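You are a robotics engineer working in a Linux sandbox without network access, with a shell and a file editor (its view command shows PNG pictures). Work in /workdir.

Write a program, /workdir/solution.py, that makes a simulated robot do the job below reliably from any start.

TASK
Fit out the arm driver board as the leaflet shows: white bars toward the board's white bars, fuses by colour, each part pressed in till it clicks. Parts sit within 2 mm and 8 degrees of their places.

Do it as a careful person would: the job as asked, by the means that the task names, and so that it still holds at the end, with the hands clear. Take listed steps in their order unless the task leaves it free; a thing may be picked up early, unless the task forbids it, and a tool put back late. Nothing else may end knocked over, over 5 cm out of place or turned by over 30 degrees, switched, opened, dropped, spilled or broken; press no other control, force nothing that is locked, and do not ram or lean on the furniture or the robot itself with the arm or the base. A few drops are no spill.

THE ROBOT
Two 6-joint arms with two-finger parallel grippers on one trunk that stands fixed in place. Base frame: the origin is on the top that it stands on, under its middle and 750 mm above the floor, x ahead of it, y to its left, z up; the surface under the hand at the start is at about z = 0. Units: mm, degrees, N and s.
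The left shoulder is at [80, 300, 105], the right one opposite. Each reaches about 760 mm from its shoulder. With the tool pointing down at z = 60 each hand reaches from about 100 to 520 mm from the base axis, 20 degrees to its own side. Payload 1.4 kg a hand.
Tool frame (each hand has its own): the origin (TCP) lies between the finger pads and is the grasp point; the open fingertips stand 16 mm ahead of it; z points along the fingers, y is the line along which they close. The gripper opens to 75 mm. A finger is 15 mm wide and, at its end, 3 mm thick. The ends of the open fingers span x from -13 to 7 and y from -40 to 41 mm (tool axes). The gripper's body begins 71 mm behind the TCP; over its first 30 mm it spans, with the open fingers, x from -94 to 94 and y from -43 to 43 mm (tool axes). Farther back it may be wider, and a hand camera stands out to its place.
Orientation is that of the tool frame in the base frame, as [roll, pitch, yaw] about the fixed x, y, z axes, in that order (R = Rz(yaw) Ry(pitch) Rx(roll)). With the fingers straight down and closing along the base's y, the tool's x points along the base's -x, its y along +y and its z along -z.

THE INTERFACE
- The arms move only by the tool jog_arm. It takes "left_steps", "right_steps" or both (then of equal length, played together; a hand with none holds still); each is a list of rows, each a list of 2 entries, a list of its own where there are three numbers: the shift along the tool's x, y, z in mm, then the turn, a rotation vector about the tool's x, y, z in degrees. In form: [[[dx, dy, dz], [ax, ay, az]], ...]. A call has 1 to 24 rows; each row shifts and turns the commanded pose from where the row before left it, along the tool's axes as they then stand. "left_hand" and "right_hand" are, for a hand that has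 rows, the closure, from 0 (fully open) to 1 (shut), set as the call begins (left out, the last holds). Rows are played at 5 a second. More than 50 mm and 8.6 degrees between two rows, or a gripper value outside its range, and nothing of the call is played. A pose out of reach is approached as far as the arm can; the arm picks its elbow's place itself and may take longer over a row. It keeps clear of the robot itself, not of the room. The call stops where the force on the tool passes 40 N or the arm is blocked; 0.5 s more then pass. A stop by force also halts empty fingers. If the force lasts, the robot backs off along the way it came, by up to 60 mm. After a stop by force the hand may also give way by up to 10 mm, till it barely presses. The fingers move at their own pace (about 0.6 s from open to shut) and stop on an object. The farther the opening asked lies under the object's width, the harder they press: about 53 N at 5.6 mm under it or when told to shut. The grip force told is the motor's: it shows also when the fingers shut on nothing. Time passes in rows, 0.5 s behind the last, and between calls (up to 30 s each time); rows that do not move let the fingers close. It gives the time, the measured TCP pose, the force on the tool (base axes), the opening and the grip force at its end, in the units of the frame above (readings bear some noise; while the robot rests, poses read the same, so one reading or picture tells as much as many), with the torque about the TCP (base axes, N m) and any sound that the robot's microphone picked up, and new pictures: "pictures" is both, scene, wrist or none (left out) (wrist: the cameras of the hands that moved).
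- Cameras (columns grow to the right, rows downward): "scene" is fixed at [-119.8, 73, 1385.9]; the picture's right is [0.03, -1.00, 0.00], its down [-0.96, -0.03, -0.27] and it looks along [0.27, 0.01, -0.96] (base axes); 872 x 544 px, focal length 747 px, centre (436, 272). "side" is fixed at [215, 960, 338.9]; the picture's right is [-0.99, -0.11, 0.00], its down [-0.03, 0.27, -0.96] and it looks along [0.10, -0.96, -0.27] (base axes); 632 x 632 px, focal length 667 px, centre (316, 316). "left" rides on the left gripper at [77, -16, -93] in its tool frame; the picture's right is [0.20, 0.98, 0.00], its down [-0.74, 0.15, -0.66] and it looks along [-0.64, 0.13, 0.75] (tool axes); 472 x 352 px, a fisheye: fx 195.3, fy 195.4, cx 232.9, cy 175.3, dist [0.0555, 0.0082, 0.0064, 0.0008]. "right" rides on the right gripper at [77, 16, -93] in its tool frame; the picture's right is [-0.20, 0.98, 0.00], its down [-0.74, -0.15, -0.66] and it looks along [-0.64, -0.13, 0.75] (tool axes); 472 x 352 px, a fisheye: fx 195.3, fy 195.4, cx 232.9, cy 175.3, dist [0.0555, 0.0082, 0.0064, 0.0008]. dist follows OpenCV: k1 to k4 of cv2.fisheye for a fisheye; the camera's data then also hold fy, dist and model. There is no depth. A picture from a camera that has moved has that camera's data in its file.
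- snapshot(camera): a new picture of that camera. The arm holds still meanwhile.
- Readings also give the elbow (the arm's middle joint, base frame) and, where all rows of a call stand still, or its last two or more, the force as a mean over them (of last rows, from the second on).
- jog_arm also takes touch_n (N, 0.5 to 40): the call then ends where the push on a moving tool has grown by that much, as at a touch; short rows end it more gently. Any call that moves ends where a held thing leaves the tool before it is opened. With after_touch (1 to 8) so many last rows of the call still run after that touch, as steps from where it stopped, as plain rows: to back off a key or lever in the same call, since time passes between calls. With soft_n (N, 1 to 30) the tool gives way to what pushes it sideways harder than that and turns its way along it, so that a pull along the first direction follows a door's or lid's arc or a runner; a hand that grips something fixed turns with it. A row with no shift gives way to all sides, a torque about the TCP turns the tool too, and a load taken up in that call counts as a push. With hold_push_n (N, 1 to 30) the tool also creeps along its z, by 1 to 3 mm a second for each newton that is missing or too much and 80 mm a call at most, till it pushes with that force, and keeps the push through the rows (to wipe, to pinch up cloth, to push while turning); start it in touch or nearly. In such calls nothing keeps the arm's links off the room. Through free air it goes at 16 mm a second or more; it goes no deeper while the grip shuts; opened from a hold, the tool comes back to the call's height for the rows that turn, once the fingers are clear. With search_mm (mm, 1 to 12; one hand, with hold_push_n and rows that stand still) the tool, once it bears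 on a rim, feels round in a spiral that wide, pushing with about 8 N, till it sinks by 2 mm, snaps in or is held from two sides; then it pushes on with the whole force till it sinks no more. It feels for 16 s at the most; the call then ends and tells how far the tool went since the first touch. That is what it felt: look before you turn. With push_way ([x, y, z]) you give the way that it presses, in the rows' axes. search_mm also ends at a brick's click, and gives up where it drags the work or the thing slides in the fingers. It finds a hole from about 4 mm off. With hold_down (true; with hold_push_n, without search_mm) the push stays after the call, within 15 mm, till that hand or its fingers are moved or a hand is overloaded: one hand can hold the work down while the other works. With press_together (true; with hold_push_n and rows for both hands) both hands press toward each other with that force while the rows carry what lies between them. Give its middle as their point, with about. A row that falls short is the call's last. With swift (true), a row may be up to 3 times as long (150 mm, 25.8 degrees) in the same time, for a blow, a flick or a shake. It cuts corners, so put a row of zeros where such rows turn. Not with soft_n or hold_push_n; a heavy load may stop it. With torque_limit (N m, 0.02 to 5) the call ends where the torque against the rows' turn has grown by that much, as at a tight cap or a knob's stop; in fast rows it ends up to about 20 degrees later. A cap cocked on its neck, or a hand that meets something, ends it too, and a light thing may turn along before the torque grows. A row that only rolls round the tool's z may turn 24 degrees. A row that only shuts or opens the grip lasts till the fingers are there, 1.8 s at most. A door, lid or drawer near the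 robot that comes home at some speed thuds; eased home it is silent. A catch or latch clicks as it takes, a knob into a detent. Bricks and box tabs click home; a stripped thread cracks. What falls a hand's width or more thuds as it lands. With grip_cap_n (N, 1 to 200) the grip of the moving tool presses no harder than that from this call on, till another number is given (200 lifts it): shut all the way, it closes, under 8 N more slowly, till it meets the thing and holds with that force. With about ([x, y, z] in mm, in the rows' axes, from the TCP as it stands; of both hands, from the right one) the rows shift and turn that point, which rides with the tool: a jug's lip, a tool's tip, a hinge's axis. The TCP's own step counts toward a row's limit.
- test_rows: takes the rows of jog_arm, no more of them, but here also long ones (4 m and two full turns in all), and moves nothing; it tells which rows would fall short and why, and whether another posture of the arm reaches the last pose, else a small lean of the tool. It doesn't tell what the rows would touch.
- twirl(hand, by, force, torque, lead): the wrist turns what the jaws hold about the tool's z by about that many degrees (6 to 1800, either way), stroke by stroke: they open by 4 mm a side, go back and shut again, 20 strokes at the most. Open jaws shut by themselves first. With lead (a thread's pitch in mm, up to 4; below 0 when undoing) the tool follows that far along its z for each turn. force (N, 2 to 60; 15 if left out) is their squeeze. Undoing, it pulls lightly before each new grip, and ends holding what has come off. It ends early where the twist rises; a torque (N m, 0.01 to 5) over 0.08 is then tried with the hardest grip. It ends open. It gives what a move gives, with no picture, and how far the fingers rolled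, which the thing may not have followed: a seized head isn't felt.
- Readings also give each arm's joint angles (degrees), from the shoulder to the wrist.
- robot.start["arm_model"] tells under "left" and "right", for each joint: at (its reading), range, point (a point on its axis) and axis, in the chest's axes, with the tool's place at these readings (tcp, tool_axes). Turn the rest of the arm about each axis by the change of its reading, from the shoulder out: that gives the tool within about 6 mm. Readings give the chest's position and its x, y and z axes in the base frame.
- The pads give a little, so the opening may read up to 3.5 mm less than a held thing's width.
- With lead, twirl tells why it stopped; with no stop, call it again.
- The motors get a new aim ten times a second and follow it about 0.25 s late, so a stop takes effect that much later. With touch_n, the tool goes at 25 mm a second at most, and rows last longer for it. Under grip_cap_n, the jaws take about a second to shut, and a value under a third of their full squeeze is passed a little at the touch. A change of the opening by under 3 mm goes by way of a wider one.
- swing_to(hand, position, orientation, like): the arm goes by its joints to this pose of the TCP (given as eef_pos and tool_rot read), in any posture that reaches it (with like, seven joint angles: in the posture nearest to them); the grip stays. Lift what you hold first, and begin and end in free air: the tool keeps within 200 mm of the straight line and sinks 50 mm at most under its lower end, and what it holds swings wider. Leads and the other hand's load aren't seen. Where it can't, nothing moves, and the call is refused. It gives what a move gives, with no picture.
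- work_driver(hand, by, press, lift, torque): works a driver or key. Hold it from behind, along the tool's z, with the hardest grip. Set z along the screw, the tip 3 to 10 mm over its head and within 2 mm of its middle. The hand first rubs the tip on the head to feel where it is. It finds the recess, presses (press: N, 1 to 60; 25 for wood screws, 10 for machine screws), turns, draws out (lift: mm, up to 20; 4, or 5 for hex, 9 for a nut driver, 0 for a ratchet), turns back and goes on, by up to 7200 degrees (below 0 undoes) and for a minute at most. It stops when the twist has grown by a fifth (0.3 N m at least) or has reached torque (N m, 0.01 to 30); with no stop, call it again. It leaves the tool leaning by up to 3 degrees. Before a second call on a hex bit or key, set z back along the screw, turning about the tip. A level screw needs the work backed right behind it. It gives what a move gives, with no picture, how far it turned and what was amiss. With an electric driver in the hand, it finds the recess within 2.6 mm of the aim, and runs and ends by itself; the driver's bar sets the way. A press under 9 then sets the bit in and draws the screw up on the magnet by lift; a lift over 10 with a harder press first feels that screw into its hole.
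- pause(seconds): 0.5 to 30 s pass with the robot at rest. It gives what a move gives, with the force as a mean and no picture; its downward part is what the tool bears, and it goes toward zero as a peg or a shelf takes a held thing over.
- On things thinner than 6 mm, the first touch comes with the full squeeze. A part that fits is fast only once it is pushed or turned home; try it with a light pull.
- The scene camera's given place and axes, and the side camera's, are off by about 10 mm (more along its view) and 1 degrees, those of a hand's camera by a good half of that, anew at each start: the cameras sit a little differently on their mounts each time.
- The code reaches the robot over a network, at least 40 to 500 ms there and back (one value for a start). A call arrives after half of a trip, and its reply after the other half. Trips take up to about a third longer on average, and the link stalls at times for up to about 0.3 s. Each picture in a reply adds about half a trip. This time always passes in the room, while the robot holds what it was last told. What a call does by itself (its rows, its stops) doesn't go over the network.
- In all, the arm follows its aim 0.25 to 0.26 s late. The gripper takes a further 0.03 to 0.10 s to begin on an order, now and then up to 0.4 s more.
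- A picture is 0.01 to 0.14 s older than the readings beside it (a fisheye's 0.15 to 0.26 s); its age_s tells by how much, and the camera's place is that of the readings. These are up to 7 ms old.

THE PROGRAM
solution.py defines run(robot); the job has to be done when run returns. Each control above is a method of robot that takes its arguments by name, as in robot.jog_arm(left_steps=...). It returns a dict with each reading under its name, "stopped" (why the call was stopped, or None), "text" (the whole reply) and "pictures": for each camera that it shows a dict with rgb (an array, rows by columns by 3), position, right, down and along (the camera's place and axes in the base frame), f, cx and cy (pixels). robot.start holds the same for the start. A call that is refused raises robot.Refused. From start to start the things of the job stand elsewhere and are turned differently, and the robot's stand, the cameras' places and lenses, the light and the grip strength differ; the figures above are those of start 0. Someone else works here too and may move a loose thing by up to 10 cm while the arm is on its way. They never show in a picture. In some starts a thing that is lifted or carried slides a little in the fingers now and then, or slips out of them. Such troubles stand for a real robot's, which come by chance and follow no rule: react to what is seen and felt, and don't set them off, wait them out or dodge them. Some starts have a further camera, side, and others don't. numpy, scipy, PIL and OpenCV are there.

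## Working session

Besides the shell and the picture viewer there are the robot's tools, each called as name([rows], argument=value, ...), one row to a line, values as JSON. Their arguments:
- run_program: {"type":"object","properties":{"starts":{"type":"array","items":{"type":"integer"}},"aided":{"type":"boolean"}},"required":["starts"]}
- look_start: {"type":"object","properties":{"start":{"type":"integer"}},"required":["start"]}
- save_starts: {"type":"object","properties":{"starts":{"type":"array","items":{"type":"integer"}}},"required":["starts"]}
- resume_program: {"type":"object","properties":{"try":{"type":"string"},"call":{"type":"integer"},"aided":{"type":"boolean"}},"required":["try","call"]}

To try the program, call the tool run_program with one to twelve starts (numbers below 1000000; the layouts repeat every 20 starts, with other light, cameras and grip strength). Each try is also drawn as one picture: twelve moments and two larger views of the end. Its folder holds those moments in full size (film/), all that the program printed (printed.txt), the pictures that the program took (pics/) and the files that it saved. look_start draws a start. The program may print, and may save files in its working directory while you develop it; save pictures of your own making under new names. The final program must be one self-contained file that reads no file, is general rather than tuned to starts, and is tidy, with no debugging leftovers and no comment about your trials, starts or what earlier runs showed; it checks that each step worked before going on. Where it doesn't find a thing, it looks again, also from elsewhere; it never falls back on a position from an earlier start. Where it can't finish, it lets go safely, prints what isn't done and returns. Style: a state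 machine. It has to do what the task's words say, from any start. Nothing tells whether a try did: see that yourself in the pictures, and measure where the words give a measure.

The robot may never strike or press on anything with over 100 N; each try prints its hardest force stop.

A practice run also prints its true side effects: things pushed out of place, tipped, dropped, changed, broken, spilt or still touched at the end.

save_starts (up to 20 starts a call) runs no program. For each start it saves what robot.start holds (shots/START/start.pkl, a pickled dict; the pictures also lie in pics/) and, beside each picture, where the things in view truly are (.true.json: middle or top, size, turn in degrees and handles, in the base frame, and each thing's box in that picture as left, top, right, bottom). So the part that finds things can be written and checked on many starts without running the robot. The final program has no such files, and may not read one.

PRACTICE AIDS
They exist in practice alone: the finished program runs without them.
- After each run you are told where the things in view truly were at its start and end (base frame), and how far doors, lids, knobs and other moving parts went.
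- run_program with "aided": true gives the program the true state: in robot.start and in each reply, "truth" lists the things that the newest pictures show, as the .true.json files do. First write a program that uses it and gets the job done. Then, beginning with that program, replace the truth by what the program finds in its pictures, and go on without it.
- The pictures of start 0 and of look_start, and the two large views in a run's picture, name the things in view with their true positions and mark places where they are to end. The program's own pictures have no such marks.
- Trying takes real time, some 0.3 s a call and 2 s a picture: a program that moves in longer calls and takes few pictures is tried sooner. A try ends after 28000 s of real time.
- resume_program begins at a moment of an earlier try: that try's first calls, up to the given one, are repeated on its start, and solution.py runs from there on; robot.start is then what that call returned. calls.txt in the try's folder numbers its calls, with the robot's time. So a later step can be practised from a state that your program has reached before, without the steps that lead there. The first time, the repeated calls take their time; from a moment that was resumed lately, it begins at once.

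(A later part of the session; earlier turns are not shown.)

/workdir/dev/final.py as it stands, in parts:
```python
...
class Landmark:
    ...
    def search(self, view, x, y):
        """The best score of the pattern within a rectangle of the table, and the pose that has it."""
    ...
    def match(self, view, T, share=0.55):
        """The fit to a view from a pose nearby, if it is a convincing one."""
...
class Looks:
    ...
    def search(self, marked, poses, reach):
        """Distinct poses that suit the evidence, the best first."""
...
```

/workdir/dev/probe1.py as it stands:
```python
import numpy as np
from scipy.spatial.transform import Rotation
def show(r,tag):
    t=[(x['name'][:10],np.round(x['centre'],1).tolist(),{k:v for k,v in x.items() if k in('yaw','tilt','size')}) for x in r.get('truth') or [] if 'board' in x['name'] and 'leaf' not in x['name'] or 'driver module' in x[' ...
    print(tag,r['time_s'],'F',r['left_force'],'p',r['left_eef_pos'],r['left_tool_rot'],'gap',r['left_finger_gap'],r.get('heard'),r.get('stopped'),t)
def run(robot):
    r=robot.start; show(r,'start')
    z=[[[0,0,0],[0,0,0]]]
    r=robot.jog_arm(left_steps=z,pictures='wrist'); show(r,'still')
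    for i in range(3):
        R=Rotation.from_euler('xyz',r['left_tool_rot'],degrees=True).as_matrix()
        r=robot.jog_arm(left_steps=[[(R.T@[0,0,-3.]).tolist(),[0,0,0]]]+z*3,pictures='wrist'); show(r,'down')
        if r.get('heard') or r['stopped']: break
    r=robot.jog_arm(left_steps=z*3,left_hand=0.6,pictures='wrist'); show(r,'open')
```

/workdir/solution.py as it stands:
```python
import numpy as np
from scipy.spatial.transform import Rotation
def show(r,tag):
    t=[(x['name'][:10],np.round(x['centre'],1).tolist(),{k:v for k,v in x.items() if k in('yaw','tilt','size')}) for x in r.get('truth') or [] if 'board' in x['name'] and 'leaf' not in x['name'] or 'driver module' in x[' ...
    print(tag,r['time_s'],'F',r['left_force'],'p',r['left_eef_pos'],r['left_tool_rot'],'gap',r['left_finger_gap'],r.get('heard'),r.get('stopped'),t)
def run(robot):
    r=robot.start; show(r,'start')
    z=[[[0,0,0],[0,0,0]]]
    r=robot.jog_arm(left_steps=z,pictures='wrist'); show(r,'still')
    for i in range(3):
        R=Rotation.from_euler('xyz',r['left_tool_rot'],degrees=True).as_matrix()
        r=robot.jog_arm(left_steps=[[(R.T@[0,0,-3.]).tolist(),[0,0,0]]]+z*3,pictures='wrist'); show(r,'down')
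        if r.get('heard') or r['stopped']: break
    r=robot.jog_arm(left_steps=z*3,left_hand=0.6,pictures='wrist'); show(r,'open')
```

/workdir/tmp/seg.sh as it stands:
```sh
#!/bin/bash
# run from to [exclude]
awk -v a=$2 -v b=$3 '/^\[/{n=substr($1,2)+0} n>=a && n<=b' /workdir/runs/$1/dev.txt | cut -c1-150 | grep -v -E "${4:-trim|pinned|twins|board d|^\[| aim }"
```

resume_program(try="025_start69", call=223, aided=true)

```text
start 69: the program ran to its end; ended at 710 s after 5 calls; force stops 0; side effects: hub driver3 is still touched; picture: runs/026_start69/film.png
truly, at the start (base frame, mm): arm driver board middle [318.0, 4.0, 13.0], turned -96.0 degrees; purple driver module middle [315.0, 420.0, 18.0], turned 79.0 degrees; purple driver module middle [549.0, 245.0, 14.0], turned 71.0 degrees; purple driver module middle [472.0, 371.0, 18.0], turned 97.0 degrees; purple driver module middle [459.0, -61.0, 14.0], turned 134.0 degrees; black processor module middle [474.0, 7.0, 8.0], turned 125.0 degrees; blue display module middle [397.0, 180.0, 12.0], turned 74.0 degrees; orange relay middle [258.0, -425.0, 17.0], turned -6.0 degrees; green terminal plug middle [388.0, -388.0, 16.0], turned -122.0 degrees; orange relay middle [474.0, -256.0, 21.0], turned 164.0 degrees; green terminal plug middle [576.0, -285.0, 12.0], turned -48.0 degrees; red fuse middle [252.0, -339.0, 6.0], turned -17.0 degrees; blue fuse middle [184.0, -367.0, 2.0], turned -7.0 degrees; yellow fuse middle [223.0, -188.0, 6.0], turned -178.0 degrees; modules tray middle [345.0, 300.0, 21.0], turned -92.0 degrees; fuses and relays tray middle [360.0, -275.0, 21.0], turned -90.0 degrees
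truly, at the end (base frame, mm): arm driver board middle [156.0, 49.0, 13.0], turned 146.0 degrees; purple driver module middle [187.0, -20.0, 34.0], turned 146.0 degrees; purple driver module middle [549.0, 245.0, 14.0], turned 71.0 degrees; purple driver module middle [472.0, 371.0, 18.0], turned 97.0 degrees; purple driver module middle [304.0, -31.0, 114.0], turned 152.0 degrees; black processor module middle [206.0, 24.0, 25.0], turned 146.0 degrees; blue display module middle [156.0, 56.0, 25.0], turned 146.0 degrees; orange relay middle [258.0, -425.0, 17.0], turned -6.0 degrees; green terminal plug middle [388.0, -388.0, 16.0], turned -122.0 degrees; orange relay middle [474.0, -256.0, 21.0], turned 164.0 degrees; green terminal plug middle [576.0, -285.0, 12.0], turned -48.0 degrees; red fuse middle [252.0, -339.0, 6.0], turned -17.0 degrees; blue fuse middle [184.0, -367.0, 2.0], turned -7.0 degrees; yellow fuse middle [223.0, -188.0, 6.0], turned -178.0 degrees; blue t-shirt middle [311.0, 572.0, 28.0], its own corners (two of the hem, then the upper outer ends) [[252.0, 520.0, 2.0], [290.0, 608.0, 1.0], [369.0, 508.0, 1.0], [327.0, 525.0, 37.0]], the middle of its top edge [335.0, 535.0, 29.0], 22% lying open; modules tray middle [345.0, 300.0, 21.0], turned -92.0 degrees
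start 703.1 F [1.4, 0.2, 1.9] p [250.7, 482.1, 167.2] [178.2, 19.9, -136.8] gap 45.0 None None [('arm driver', [156.0, 49.0, 13.0], {'size': [200.0, 150.0, 26.0], 'yaw': 146.0, 'tilt': 0})]
still 704.0 F [2.2, 2.2, 1.1] p [250.7, 482.1, 167.2] [178.2, 19.9, -136.8] gap 45.0 None None [('arm driver', [156.0, 49.0, 13.0], {'size': [200.0, 150.0, 26.0], 'yaw': 146.0, 'tilt': 0})]
down 705.4 F [2.1, 1.5, 2.0] p [250.1, 481.6, 166.0] [178.2, 19.7, -136.7] gap 45.0 None None [('arm driver', [156.0, 49.0, 13.0], {'size': [200.0, 150.0, 26.0], 'yaw': 146.0, 'tilt': 0})]
down 706.8 F [2.1, 1.6, 2.8] p [248.0, 480.2, 162.6] [178.2, 19.0, -136.7] gap 45.0 None None [('arm driver', [156.0, 49.0, 13.0], {'size': [200.0, 150.0, 26.0], 'yaw': 146.0, 'tilt': 0})]
down 708.2 F [2.0, 1.5, 3.4] p [248.1, 480.2, 160.2] [178.2, 19.0, -136.7] gap 45.0 None None [('arm driver', [156.0, 49.0, 13.0], {'size': [200.0, 150.0, 26.0], 'yaw': 146.0, 'tilt': 0})]
open 709.6 F [2.5, 1.8, 2.6] p [247.6, 480.0, 159.7] [178.2, 18.9, -136.7] gap 30.0 None None [('arm driver', [156.0, 49.0, 13.0], {'size': [200.0, 150.0, 26.0], 'yaw': 146.0, 'tilt': 0})]
```

resume_program(try="025_start69", call=184, aided=true)

```text
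start 69: the program ran to its end; ended at 568 s after 5 calls; force stops 0; side effects: hub board is still touched; hub driver0 is still touched; picture: runs/027_start69/film.png
truly, at the start (base frame, mm): arm driver board middle [318.0, 4.0, 13.0], turned -96.0 degrees; purple driver module middle [315.0, 420.0, 18.0], turned 79.0 degrees; purple driver module middle [549.0, 245.0, 14.0], turned 71.0 degrees; purple driver module middle [472.0, 371.0, 18.0], turned 97.0 degrees; purple driver module middle [459.0, -61.0, 14.0], turned 134.0 degrees; black processor module middle [474.0, 7.0, 8.0], turned 125.0 degrees; blue display module middle [397.0, 180.0, 12.0], turned 74.0 degrees; orange relay middle [258.0, -425.0, 17.0], turned -6.0 degrees; green terminal plug middle [388.0, -388.0, 16.0], turned -122.0 degrees; orange relay middle [474.0, -256.0, 21.0], turned 164.0 degrees; green terminal plug middle [576.0, -285.0, 12.0], turned -48.0 degrees; red fuse middle [252.0, -339.0, 6.0], turned -17.0 degrees; blue fuse middle [184.0, -367.0, 2.0], turned -7.0 degrees; yellow fuse middle [223.0, -188.0, 6.0], turned -178.0 degrees; modules tray middle [345.0, 300.0, 21.0], turned -92.0 degrees; fuses and relays tray middle [360.0, -275.0, 21.0], turned -90.0 degrees
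truly, at the end (base frame, mm): arm driver board middle [312.0, 11.0, 13.0], turned -93.0 degrees; purple driver module middle [356.0, 75.0, 31.0], turned -94.0 degrees; purple driver module middle [549.0, 245.0, 14.0], turned 71.0 degrees; purple driver module middle [472.0, 371.0, 18.0], turned 97.0 degrees; purple driver module middle [459.0, -61.0, 14.0], turned 134.0 degrees; black processor module middle [309.0, 67.0, 25.0], turned -93.0 degrees; blue display module middle [306.0, 9.0, 25.0], turned -93.0 degrees; orange relay middle [258.0, -425.0, 17.0], turned -6.0 degrees; green terminal plug middle [388.0, -388.0, 16.0], turned -122.0 degrees; orange relay middle [474.0, -256.0, 21.0], turned 164.0 degrees; green terminal plug middle [576.0, -285.0, 12.0], turned -48.0 degrees; red fuse middle [252.0, -339.0, 6.0], turned -17.0 degrees; blue fuse middle [184.0, -367.0, 2.0], turned -7.0 degrees; yellow fuse middle [223.0, -188.0, 6.0], turned -178.0 degrees; modules tray middle [345.0, 300.0, 21.0], turned -92.0 degrees; fuses and relays tray middle [360.0, -275.0, 21.0], turned -90.0 degrees
start 561.5 F [-1.1, -1.9, 31.2] p [349.4, 76.6, 30.2] [179.5, -6.0, -95.4] gap 32.0 None None [('arm driver', [312.0, 11.0, 13.0], {'size': [200.0, 150.0, 26.0], 'yaw': -93.0, 'tilt': 0}), ('purple dri', [356.0, 74.0, 32.0], {'size': [26.0, 33.0, 28.0], 'yaw': -93.0, 'tilt': 6})]
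still 562.3 F [0.1, 0.3, 31.4] p [349.4, 76.6, 30.2] [179.5, -6.0, -95.4] gap 32.0 None None [('arm driver', [312.0, 11.0, 13.0], {'size': [200.0, 150.0, 26.0], 'yaw': -93.0, 'tilt': 0}), ('purple dri', [356.0, 74.0, 32.0], {'size': [26.0, 33.0, 28.0], 'yaw': -93.0, 'tilt': 6})]
down 563.8 F [-0.1, -0.3, 32.6] p [349.5, 76.6, 30.0] [179.5, -6.0, -95.4] gap 32.0 None None [('arm driver', [312.0, 11.0, 13.0], {'size': [200.0, 150.0, 26.0], 'yaw': -93.0, 'tilt': 0}), ('purple dri', [356.0, 74.0, 32.0], {'size': [26.0, 33.0, 28.0], 'yaw': -93.0, 'tilt': 6})]
down 565.1 F [0.0, -2.1, 34.1] p [349.5, 76.8, 29.9] [179.5, -6.0, -95.4] gap 32.0 None None [('arm driver', [312.0, 11.0, 13.0], {'size': [200.0, 150.0, 26.0], 'yaw': -93.0, 'tilt': 0}), ('purple dri', [356.0, 74.0, 32.0], {'size': [26.0, 33.0, 28.0], 'yaw': -93.0, 'tilt': 6})]
down 566.6 F [0.8, -1.9, 38.2] p [349.5, 76.7, 29.7] [179.5, -6.0, -95.4] gap 32.0 None None [('arm driver', [312.0, 11.0, 13.0], {'size': [200.0, 150.0, 26.0], 'yaw': -93.0, 'tilt': 0}), ('purple dri', [356.0, 74.0, 32.0], {'size': [26.0, 33.0, 28.0], 'yaw': -93.0, 'tilt': 6})]
open 567.8 F [-1.1, -2.5, 33.1] p [349.6, 78.3, 22.4] [179.5, -5.6, -95.5] gap 32.5 snap None [('arm driver', [312.0, 11.0, 13.0], {'size': [200.0, 150.0, 26.0], 'yaw': -93.0, 'tilt': 0}), ('purple dri', [356.0, 75.0, 31.0], {'size': [26.0, 33.0, 28.0], 'yaw': -94.0, 'tilt': 0})]
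```

```bash
cd /workdir; cp dev/final_025.py solution.py; cat tmp/k3.py; grep -n "def align" -A58 src/j_job.py
```

```text
import re,glob,collections
import numpy as np
C=collections.Counter(); rows=[]
V=lambda s:np.array([float(x) for x in re.findall(r'-?\d+\.\d*(?:e-?\d+)?',s)])
for d in sorted(glob.glob('runs/02[34]_start*')):
    L=open(d+'/dev.txt').read().split('\n')
    for i,l in enumerate(L):
        if l.startswith('   plan'): plan=l
        m=re.match(r'\[(\d+) .*\] press (.*)',l)
        if m:
            j=i+1; body=[]
            while j<len(L) and not L[j].startswith('['): body.append(L[j]); j+=1
            t='\n'.join(body); k=m[2].split()[-1]
            more=' more ' in t; snap='snap' in t; late='did not click' in t and snap
            res='late' if late else ('more' if more else 'push')+('+' if snap else '-')
            C[k,res]+=1
            if more:
                off=V(re.search(r'\d+ offset (.*)',t)[1]); mo=V(re.search(r'more offset (.*)',t)[1])
                rows.append((d[5:].replace('_start','/'),m[1],k,res,off.round(1),mo[6:],re.sub(r' c[\d.]+| g\d+','',plan.split('|')[2])))
for k in sorted({k for k,_ in C}): print(k,{r:C[k,r] for r in('push+','more+','push-','more-','late')})
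np.set_printoptions(suppress=True)
for r in rows:
    if r[3]!='more+' and not(r[0]=='024/48' and 200<int(r[1])<290): print(*r)
527:    def align(self):
528-        """Measures the part against its socket, and sets the wrist so that the pins will meet their slots."""
529-        arm = self.holder
530-        self.tries += 1
531-        if not self.see_both(arm.view()):
532-            self.setback("the board has moved")
533-            self.lift()
534-            return self.route
535-        error = self.offset()
536-        if self.slipped() or self.tries > 10:
537-            self.setback("it has to be held otherwise", 0.5)
538-            self.lift()
539-            return self.route
540-        rise = error[2] - self.kind.travel
541-        if np.linalg.norm(error[:2]) > 6 or not -1 < rise < 16 or np.linalg.norm(error[3:5]) > 4 * DEG:
542-            arm.slide(shift(z=max(18 - rise, 4)) @ arm.T, free=False)
543-            return self.approach
544-        if rise < 4:
545-            arm.lower((rise - 7) / arm.lever(arm.T))
546-        self.target = self.over_seat(0, *self.aim())
547-        arm.trim(self.target, self.held[:3, 3], 0.45)
548-        return self.press
549-
550-    def press(self):
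551-        """Presses the part in: harder only if it is seen to have entered its socket."""
552-        arm, board, pins, down = self.holder, self.board, self.held[:3, 3], -self.board[:3, 2]
553-        self.dev("aim", "%s left %s" % (self.aim(), (arm.miss(self.target, pins) * (0, 0, 0, 240, 170, 57))[3:])) #DEV
554-        view = arm.lower(arm.miss(self.target, pins)[1], pins, 22 * down, pictures="wrist")
555-        self.dev("push", "offset %s force %s" % (self.offset() / spread(1, 1), arm.reply[arm.side + "_force"])) #DEV
556-        if not self.ear.clicked and self.see_both(view, watched=False):
557-            error = self.offset()
558-            self.missed.append(error[:2])
559-            for _ in range(2):
560-                if not self.ear.clicked and error[2] < self.kind.travel - 1.3 and np.linalg.norm(error[:2]) < 2:
561-                    arm.press_on(pins, 8 * down)
562-                    self.dev("more", "offset %s force %s" % (self.offset() / spread(1, 1), arm.reply[arm.side + "_force"])) #DEV
563-        self.board = board
564-        arm.lower(0)
565-        if self.ear.clicked:
566-            return self.release
567-        self.setback("it did not click", 0.5)
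568-        arm.lower((self.offset()[2] - self.kind.travel - 8) / arm.lever(arm.T), pictures="wrist")
569-        return self.release if self.ear.clicked else self.align
570-
571-    def release(self):
572-        """Lets go of the part and checks that it stays in its seat."""
573-        arm, seat, world = self.holder, self.plan.seat, self.world
574-        self.carry(None, None)
575-        self.failed, self.doubtful, self.stuck = [], [seat], 0
576-        world.mark(seat, True)
577-        view = self.leave(arm, self.plan.put.gap)
578-        view = view.hide(*view.fingers, 3)
579-        views = world.pinned(view, view, self.board) + self.watch(arm, self.board @ seat.T)
580-        if self.ear.clicked and world.shows_fitted(views, self.board, seat):
581-            self.doubtful = []
582-        self.ear.clicked = False
583-        return self.choose
584-
585-    def inspect(self):
```

```bash
cd /workdir; cat > tmp/k4.py <<'E'
import re,glob,collections
import numpy as np
np.set_printoptions(suppress=True,linewidth=200)
V=lambda s:np.array([float(x) for x in re.findall(r'-?\d+\.\d*(?:e-?\d+)?',s)])
TR=dict(display=5.6,processor=5.6,driver=5.2,fuse=5.6,plug=8.1,relay=8.2)
C=collections.Counter()
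import sys
for d in sorted(glob.glob('runs/%s_start*'%sys.argv[1])):
    L=open(d+'/dev.txt').read().split('\n')
    for i,l in enumerate(L):
        m=re.match(r'\[(\d+) .*\] press (.*)',l)
        if m:
            j=i+1; body=[]
            while j<len(L) and not L[j].startswith('['): body.append(L[j]); j+=1
            t='\n'.join(body); k=m[2].split()[-1]
            more=' more ' in t; snap='snap' in t; late='did not click' in t and snap
            res='late' if late else ('more' if more else 'push')+('+' if snap else '-')
            C[k,res]+=1
            if res in('push+',): continue
            o=re.search(r'\d+ offset (.*)',t)
            if not o: continue
            off=V(o[1]); off[2]-=TR[k]
            n=j+1; nxt=[]
            while n<len(L) and not L[n].startswith('['): nxt.append(L[n]); n+=1
            o2=re.search(r'\d+ offset (.*)','\n'.join(nxt)); off2=V(o2[1]) if o2 and 'align' in L[j] else None
            if off2 is not None: off2[2]-=TR[k]
            if res!='more+' and (off[2]<-1 or off2 is not None and off2[2]<1): print(d[5:].replace('_start','/'),m[1],k,res,off.round(1),None if off2 is None else off2.round(1))
for k in sorted({k for k,_ in C}): print(k,{r:C[k,r] for r in('push+','more+','push-','more-','late')})
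E
python3 tmp/k4.py '02[34]' | grep -v "^024/48 2[0-8]"
```

```text
023/20 220 fuse more- [ 0.8 -0.5 -2.3  1.2  0.7 -0.1] [-1.7 -3.9  8.2  0.1  3.9 -1.6]
023/20 239 fuse push- [ 3.1 -0.4 -2.3  0.4  2.1  0.2] [ 2.6 -3.2  9.6 -1.5 -0.1  0.1]
023/22 115 driver push- [-0.8 -1.3 -1.1  0.   0.8  0.7] [-0.  -1.2  3.1 -0.6  0.2  0.5]
023/22 438 plug more- [ 0.5 -1.2 -1.9 -0.2 -0.3 -0.5] [-1.9 -0.3  7.8  0.7  1.6 -0.2]
023/27 48 display push- [-0.2  0.8 -5.3 -3.8 -1.   0. ] None
023/29 84 processor more- [-0.8  0.2 -2.1 -0.4  1.8 -1. ] [-0.3  0.  -3.8 -1.4  5.9 -1.2]
023/33 139 driver push- [-3.3  0.5 -3.9 -0.9  3.3 -1.3] [-2.3  0.6 -4.7  0.9  2.7 -0.8]
023/33 178 driver more- [-0.2  1.1 -4.8 -2.2  1.1  0. ] [-0.6  0.6 -4.3 -2.6  2.1  0.7]
023/35 435 fuse push- [ 0.4  1.9 -1.1  0.4  2.  -0.1] [0.8 2.6 6.  1.4 1.1 0.3]
023/37 217 driver more- [ 0.3  0.3 -3.9 -3.  -1.3 -0.8] [ 0.1  0.6 -3.  -0.7 -0.6 -1.3]
024/45 67 display push- [-2.5  0.6 -1.8 -0.2  2.9  0.7] [-3.  -1.2  7.6 -2.   3.6  0.1]
024/48 187 driver more- [ 0.9  0.2 -4.2 -0.4 -0.   0.5] [ 0.4  0.4 -4.6  0.3  0.9  0.5]
024/48 198 driver more- [ 0.5  0.4 -4.7 -0.   1.5 -0.1] [ 0.1  0.3 -4.8 -0.7  1.9 -0.1]
024/50 100 processor push- [ 1.8  1.2 -1.9 -2.2 -3.7 -0.1] [ 0.4  3.3  7.8  1.6 -6.3  0.8]
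024/50 115 processor push- [-6.   0.9 -4.3  0.7  5.3  0.1] [-4.3  2.5  9.1  1.6  4.8  1.4]
024/50 421 fuse push- [  5.1   0.  -11.9  -1.5  -1.3  -0.6] [ 4.2  5.4  7.7  1.3  2.5 -0.4]
024/50 432 fuse push- [ 12.2 -14.1 -14.4  -2.2  -1.4  -0.1] [12.6 -7.  12.4  3.   9.   0.3]
024/50 448 fuse push- [  9.6 -13.7 -12.1  -2.2  -1.7  -0.5] [ 6.5 -6.1  9.8  3.3  4.9 -1.6]
024/51 370 fuse more- [-0.4  1.6 -3.9  1.6 -2.2  0.1] [-0.6  0.1  9.3 -0.9 -1.2 -0.8]
024/54 148 driver more- [-0.   0.5 -3.4 -3.4  1.  -0.6] [-0.2  0.2 -3.4 -4.6  1.7 -0.6]
024/56 364 fuse push- [-2.1 -2.6 -1.  -0.7  0.5  0.2] [-2.1 -1.6  6.7  0.6  2.4 -0.1]
024/58 239 fuse push- [ 1.   2.5 -3.5 -0.2 -2.5 -1.3] [-1.8  1.1  6.9 -0.7  1.1 -1.2]
024/58 249 fuse more- [ 0.8  1.2 -4.3 -0.2 -0.5  0.6] [-0.2 -0.5  5.3 -1.7  0.9  0.4]
024/58 260 fuse push- [ 2.2  1.  -3.4 -0.5 -0.9  0.5] [ 2.  -0.6  9.9 -2.7  1.4  0.8]
024/58 355 fuse push- [ 3.3 -0.2 -7.3 -1.  -5.8 -0.4] None
024/58 369 fuse push- [-1.7 -2.1 -1.5 -0.4  0.1 -0.3] [-1.9 -3.3  7.3 -1.   0.8  0.1]
024/58 375 fuse push- [ 3.2  0.1 -6.6  0.3 -2.   0.3] [ 5.8  0.1 -6.4 -0.8 -7.7  0.6]
display {'push+': 19, 'more+': 0, 'push-': 3, 'more-': 0, 'late': 0}
driver {'push+': 76, 'more+': 0, 'push-': 18, 'more-': 11, 'late': 0}
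fuse {'push+': 54, 'more+': 3, 'push-': 15, 'more-': 3, 'late': 0}
plug {'push+': 38, 'more+': 0, 'push-': 2, 'more-': 1, 'late': 0}
processor {'push+': 19, 'more+': 0, 'push-': 5, 'more-': 1, 'late': 0}
relay {'push+': 37, 'more+': 0, 'push-': 21, 'more-': 0, 'late': 0}
```

```bash
cd /workdir; ls runs/025_start67/pics/*.png | sed 's/.*\///' | sort -n | tail -95 | tr '\n' ' ' | sed 's/.png//g'
```

```text
566_left 570_right 571_right 574_left 583_left 585_left 587_right 588_right 597_right 601_right 603_right 604_left 612_right 615_right 616_left 618_right 620_right 621_right 627_right 628_right 632_right 634_right 635_right 636_right 641_right 642_right 646_right 647_right 649_right 653_left 663_left 664_left 666_right 667_right 679_right 681_right 683_right 684_left 687_right 689_right 690_left 692_right 693_left 696_right 698_right 699_left 703_right 705_right 706_left 709_right 711_right 712_left 715_right 717_right 718_left 721_right 723_right 724_left 726_right 727_left 730_right 733_right 734_left 736_right 739_right 740_right 748_right 750_right 752_right 753_left 755_right 756_left 760_right 762_right 763_left 765_right 766_left 775_right 779_right 780_left 783_right 784_left 786_right 787_left 789_right 790_left 793_right 796_right 797_left 800_right 801_right 802_right 803_right 804_right 805_right 
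```

```bash
cd /workdir; cat > tmp/sheet2.py <<'E'
import sys,glob,cv2,numpy as np
run=sys.argv[1]; ims=[]
for n in sys.argv[2].split(','):
    f=[f for f in glob.glob('/workdir/runs/%s/pics/%03d_*.png'%(run,int(n)))][0]
    im=cv2.imread(f)[20:250,106:366]; im=cv2.resize((255*(im/255)**.75).astype(np.uint8),None,fx=1.5,fy=1.5,interpolation=cv2.INTER_CUBIC); cv2.putText(im,f.split('/')[-1][:-4],(2,14),0,.5,(0,255,255),1); ims.append(im)
k=4
while len(ims)%k: ims.append(0*ims[0])
cv2.imwrite('/workdir/tmp/s.png',np.vstack([np.hstack(ims[i:i+k]) for i in range(0,len(ims),k)]))
E
python3 tmp/sheet2.py 025_start67 679,681,683,684,687,689,690,696,698,699,721,723,724,726,727,730
```

```text
(no output)
```

View /workdir/tmp/s.png

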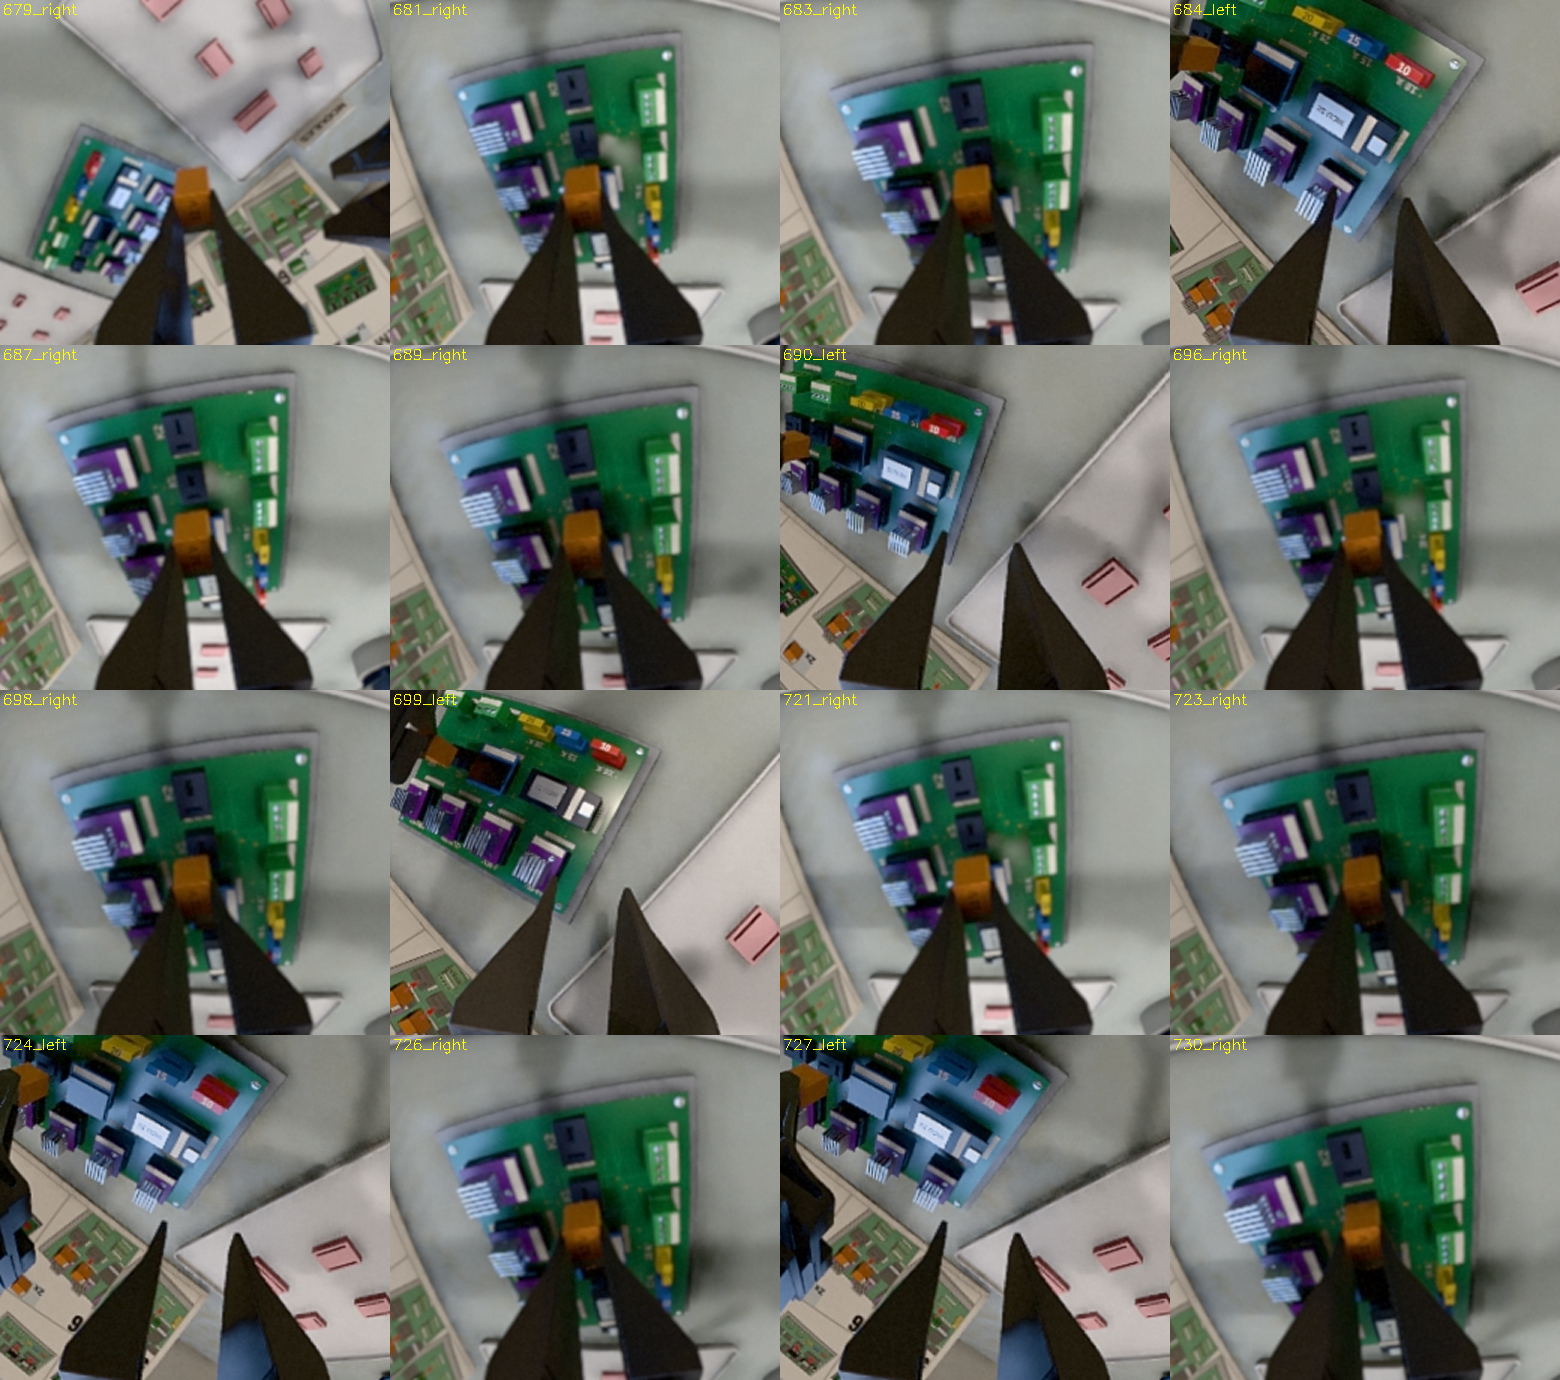

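```bash
cd /workdir; python3 - <<'E'
s=open('dev/probe1.py').read()
s=s[:s.index('def run')]+'''def run(robot):
    r=robot.start; show(r,'start')
    z=[[[0,0,0],[0,0,0]]]
    for cap in (35,27,20,14,9):
        r=robot.jog_arm(left_steps=z*4,grip_cap_n=cap,pictures='wrist'); show(r,'cap %d grip %s'%(cap,r['left_gripper_force']))
        if r.get('heard') or r['stopped']: break
    r=robot.jog_arm(left_steps=z,grip_cap_n=200); print(r['left_gripper_force'],r['left_finger_gap'])
'''
s=s.replace("'p',r['left_eef_pos'],r['left_tool_rot']","'p',r['left_eef_pos']").replace(" if 'board' in x['name'] and 'leaf' not in x['name'] or "," if ").replace("('yaw','tilt','size')","('tilt',)")
open('solution.py','w').write(s)
E
```

```text
(no output)
```

resume_program(try="025_start69", call=184, aided=true)

```text
start 69: the program ran to its end; ended at 564 s after 2 calls; force stops 0; side effects: hub board is still touched; hub driver0 is still touched; picture: runs/028_start69/film.png
truly, at the start (base frame, mm): arm driver board middle [318.0, 4.0, 13.0], turned -96.0 degrees; purple driver module middle [315.0, 420.0, 18.0], turned 79.0 degrees; purple driver module middle [549.0, 245.0, 14.0], turned 71.0 degrees; purple driver module middle [472.0, 371.0, 18.0], turned 97.0 degrees; purple driver module middle [459.0, -61.0, 14.0], turned 134.0 degrees; black processor module middle [474.0, 7.0, 8.0], turned 125.0 degrees; blue display module middle [397.0, 180.0, 12.0], turned 74.0 degrees; orange relay middle [258.0, -425.0, 17.0], turned -6.0 degrees; green terminal plug middle [388.0, -388.0, 16.0], turned -122.0 degrees; orange relay middle [474.0, -256.0, 21.0], turned 164.0 degrees; green terminal plug middle [576.0, -285.0, 12.0], turned -48.0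 degrees; red fuse middle [252.0, -339.0, 6.0], turned -17.0 degrees; blue fuse middle [184.0, -367.0, 2.0], turned -7.0 degrees; yellow fuse middle [223.0, -188.0, 6.0], turned -178.0 degrees; modules tray middle [345.0, 300.0, 21.0], turned -92.0 degrees; fuses and relays tray middle [360.0, -275.0, 21.0], turned -90.0 degrees
truly, at the end (base frame, mm): arm driver board middle [312.0, 11.0, 13.0], turned -93.0 degrees; purple driver module middle [356.0, 75.0, 31.0], turned -93.0 degrees; purple driver module middle [549.0, 245.0, 14.0], turned 71.0 degrees; purple driver module middle [472.0, 371.0, 18.0], turned 97.0 degrees; purple driver module middle [459.0, -61.0, 14.0], turned 134.0 degrees; black processor module middle [309.0, 67.0, 25.0], turned -93.0 degrees; blue display module middle [306.0, 8.0, 25.0], turned -93.0 degrees; orange relay middle [258.0, -425.0, 17.0], turned -6.0 degrees; green terminal plug middle [388.0, -388.0, 16.0], turned -122.0 degrees; orange relay middle [474.0, -256.0, 21.0], turned 164.0 degrees; green terminal plug middle [576.0, -285.0, 12.0], turned -48.0 degrees; red fuse middle [252.0, -339.0, 6.0], turned -17.0 degrees; blue fuse middle [184.0, -367.0, 2.0], turned -7.0 degrees; yellow fuse middle [223.0, -188.0, 6.0], turned -178.0 degrees; modules tray middle [345.0, 300.0, 21.0], turned -92.0 degrees; fuses and relays tray middle [360.0, -275.0, 21.0], turned -90.0 degrees
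start 561.5 F [-1.1, -1.9, 31.2] p [349.4, 76.6, 30.2] gap 32.0 None None [('purple dri', [356.0, 74.0, 32.0], {'tilt': 6})]
cap 35 grip 35.2 562.9 F [-0.4, 0.4, 30.0] p [349.5, 77.5, 28.2] gap 32.0 snap None [('purple dri', [356.0, 75.0, 31.0], {'tilt': 0})]
56.4 32.0
```

```bash
cd /workdir; cp dev/final_025.py solution.py; tmp/seg.sh 024_start58 366 400 "board d|heard" | cut -c1-190 | head -50
```

```text
[369 1012s cpu 179 real 2508,253M] press yellow fuse
   369 aim [-0. -0.] left [ 0.73 -0.43  0.16]
   370 push offset [ 3.36  1.81  0.06  0.67 -1.1  -0.02] force [0.7, 0.5, 19.8]
   370 held d[ 0.25  0.05 -0.3   0.11 -0.19 -0.06] ag 0.61 ex 112 sup 0.47 merit 189
   370 offset [-1.66 -2.14  4.09 -0.37  0.12 -0.33]
   ** 371 it did not click
[372 1022s cpu 181 real 2548,269M] align yellow fuse
   373 pinned d[ 3.12  2.54  1.31  0.74 -0.61 -0.27] ag 0.76 ex 8105 sup 0.58 merit 14584
   373 held d[ 0.99  0.04  0.65  0.   -0.19  0.38] ag 0.66 ex 135 sup 0.58 merit 283 | slid d[  3.57   0.1   -0.37   0.27 -13.28   0.72] ex 142
      twins [274. 166. 166.]
   373 offset [-1.94 -3.3  12.94 -1.02  0.8   0.06]
      trim [ 2.01 -0.97  0.08]
      trim [ 1.62 -1.07  0.03]
      trim [-0.46 -0.43  0.09]
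[375 1029s cpu 183 real 2575,253M] press yellow fuse
   375 aim [-0. -0.] left [-0.46 -0.43  0.09]
   376 push offset [ 7.    2.12 -2.66  0.78 -2.35  0.4 ] force [0.3, -0.7, 18.6]
   376 held d[ 0.17 -0.08  0.03 -0.12 -0.63  0.05] ag 0.62 ex 110 sup 0.65 merit 264
   376 offset [ 3.16  0.06 -1.05  0.31 -2.05  0.34]
   ** 377 it did not click
[378 1040s cpu 186 real 2626,269M] align yellow fuse
   379 pinned d[ 3.79  0.16 -0.66  0.64 -0.54 -0.45] ag 0.74 ex 6953 sup 0.58 merit 13166
   379 held d[ 2.67 -0.03 -0.39 -1.17 -5.7   0.22] ag 0.68 ex 102 sup 0.60 merit 236
      twins [233.  52.  52.]
   379 offset [ 5.81  0.09 -0.82 -0.85 -7.68  0.63]
[380 1046s cpu 189 real 2657,254M] approach yellow fuse
[381 1047s cpu 189 real 2663,254M] align yellow fuse
   382 pinned d[ 1.73  1.8  -0.19  0.71 -0.21 -0.09] ag 0.77 ex 8422 sup 0.59 merit 15354
   382 held d[-2.66 -0.08  0.53  0.24  3.15 -0.62] ag 0.56 ex 95 sup 0.47 merit 178
      twins [171.  59.  59.]
   382 offset [-2.52 -2.22 13.69 -0.6   3.68 -0.12]
      trim [1.73 0.24 0.06]
      trim [-0.63  0.24  0.04]
      trim [-2.38  0.02  0.08]
      trim [1.27 0.05 0.33]
      trim [1.64 0.09 0.31]
      trim [-0.29 -0.47  0.54]
[387 1058s cpu 192 real 2700,254M] press yellow fuse
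   387 aim [-0. -0.] left [-0.29 -0.47  0.54]
   388 push offset [ 7.53  3.97 -5.86  1.85  0.5   0.04] force [-1.1, 0.7, 18.4]
   388 board NONE
   ** 389 it did not click
[390 1069s cpu 193 real 2746,254M] align yellow fuse
   ** 390 the board has moved
[391 1072s cpu 195 real 2758,269M] route yellow fuse
   plan 2.2 seat[-12. -48.] | l w4 g0 c0.0 p[ 3.  1. 27.] z[-0.6 -0.  -0.8] | l w4 g7 c2.2 p[ 3.  1. 27.] z[-0.6 -0.  -0.8]
[391 1072s cpu 195 real 2758,276M] insert yellow fuse
   393 held d[-0.43  0.    0.19  0.07  1.56 -0.18] ag 0.58 ex 111 sup 0.50 merit 212 | slid d[-0.49  0.36  2.39 -0.34 11.89 -1.09] ex 152
[393 1077s cpu 196 real 2770,336M] post_watcher yellow fuse
   394 lookout 611, best 1.92, at [ -19.26 -109.12  176.88]
```

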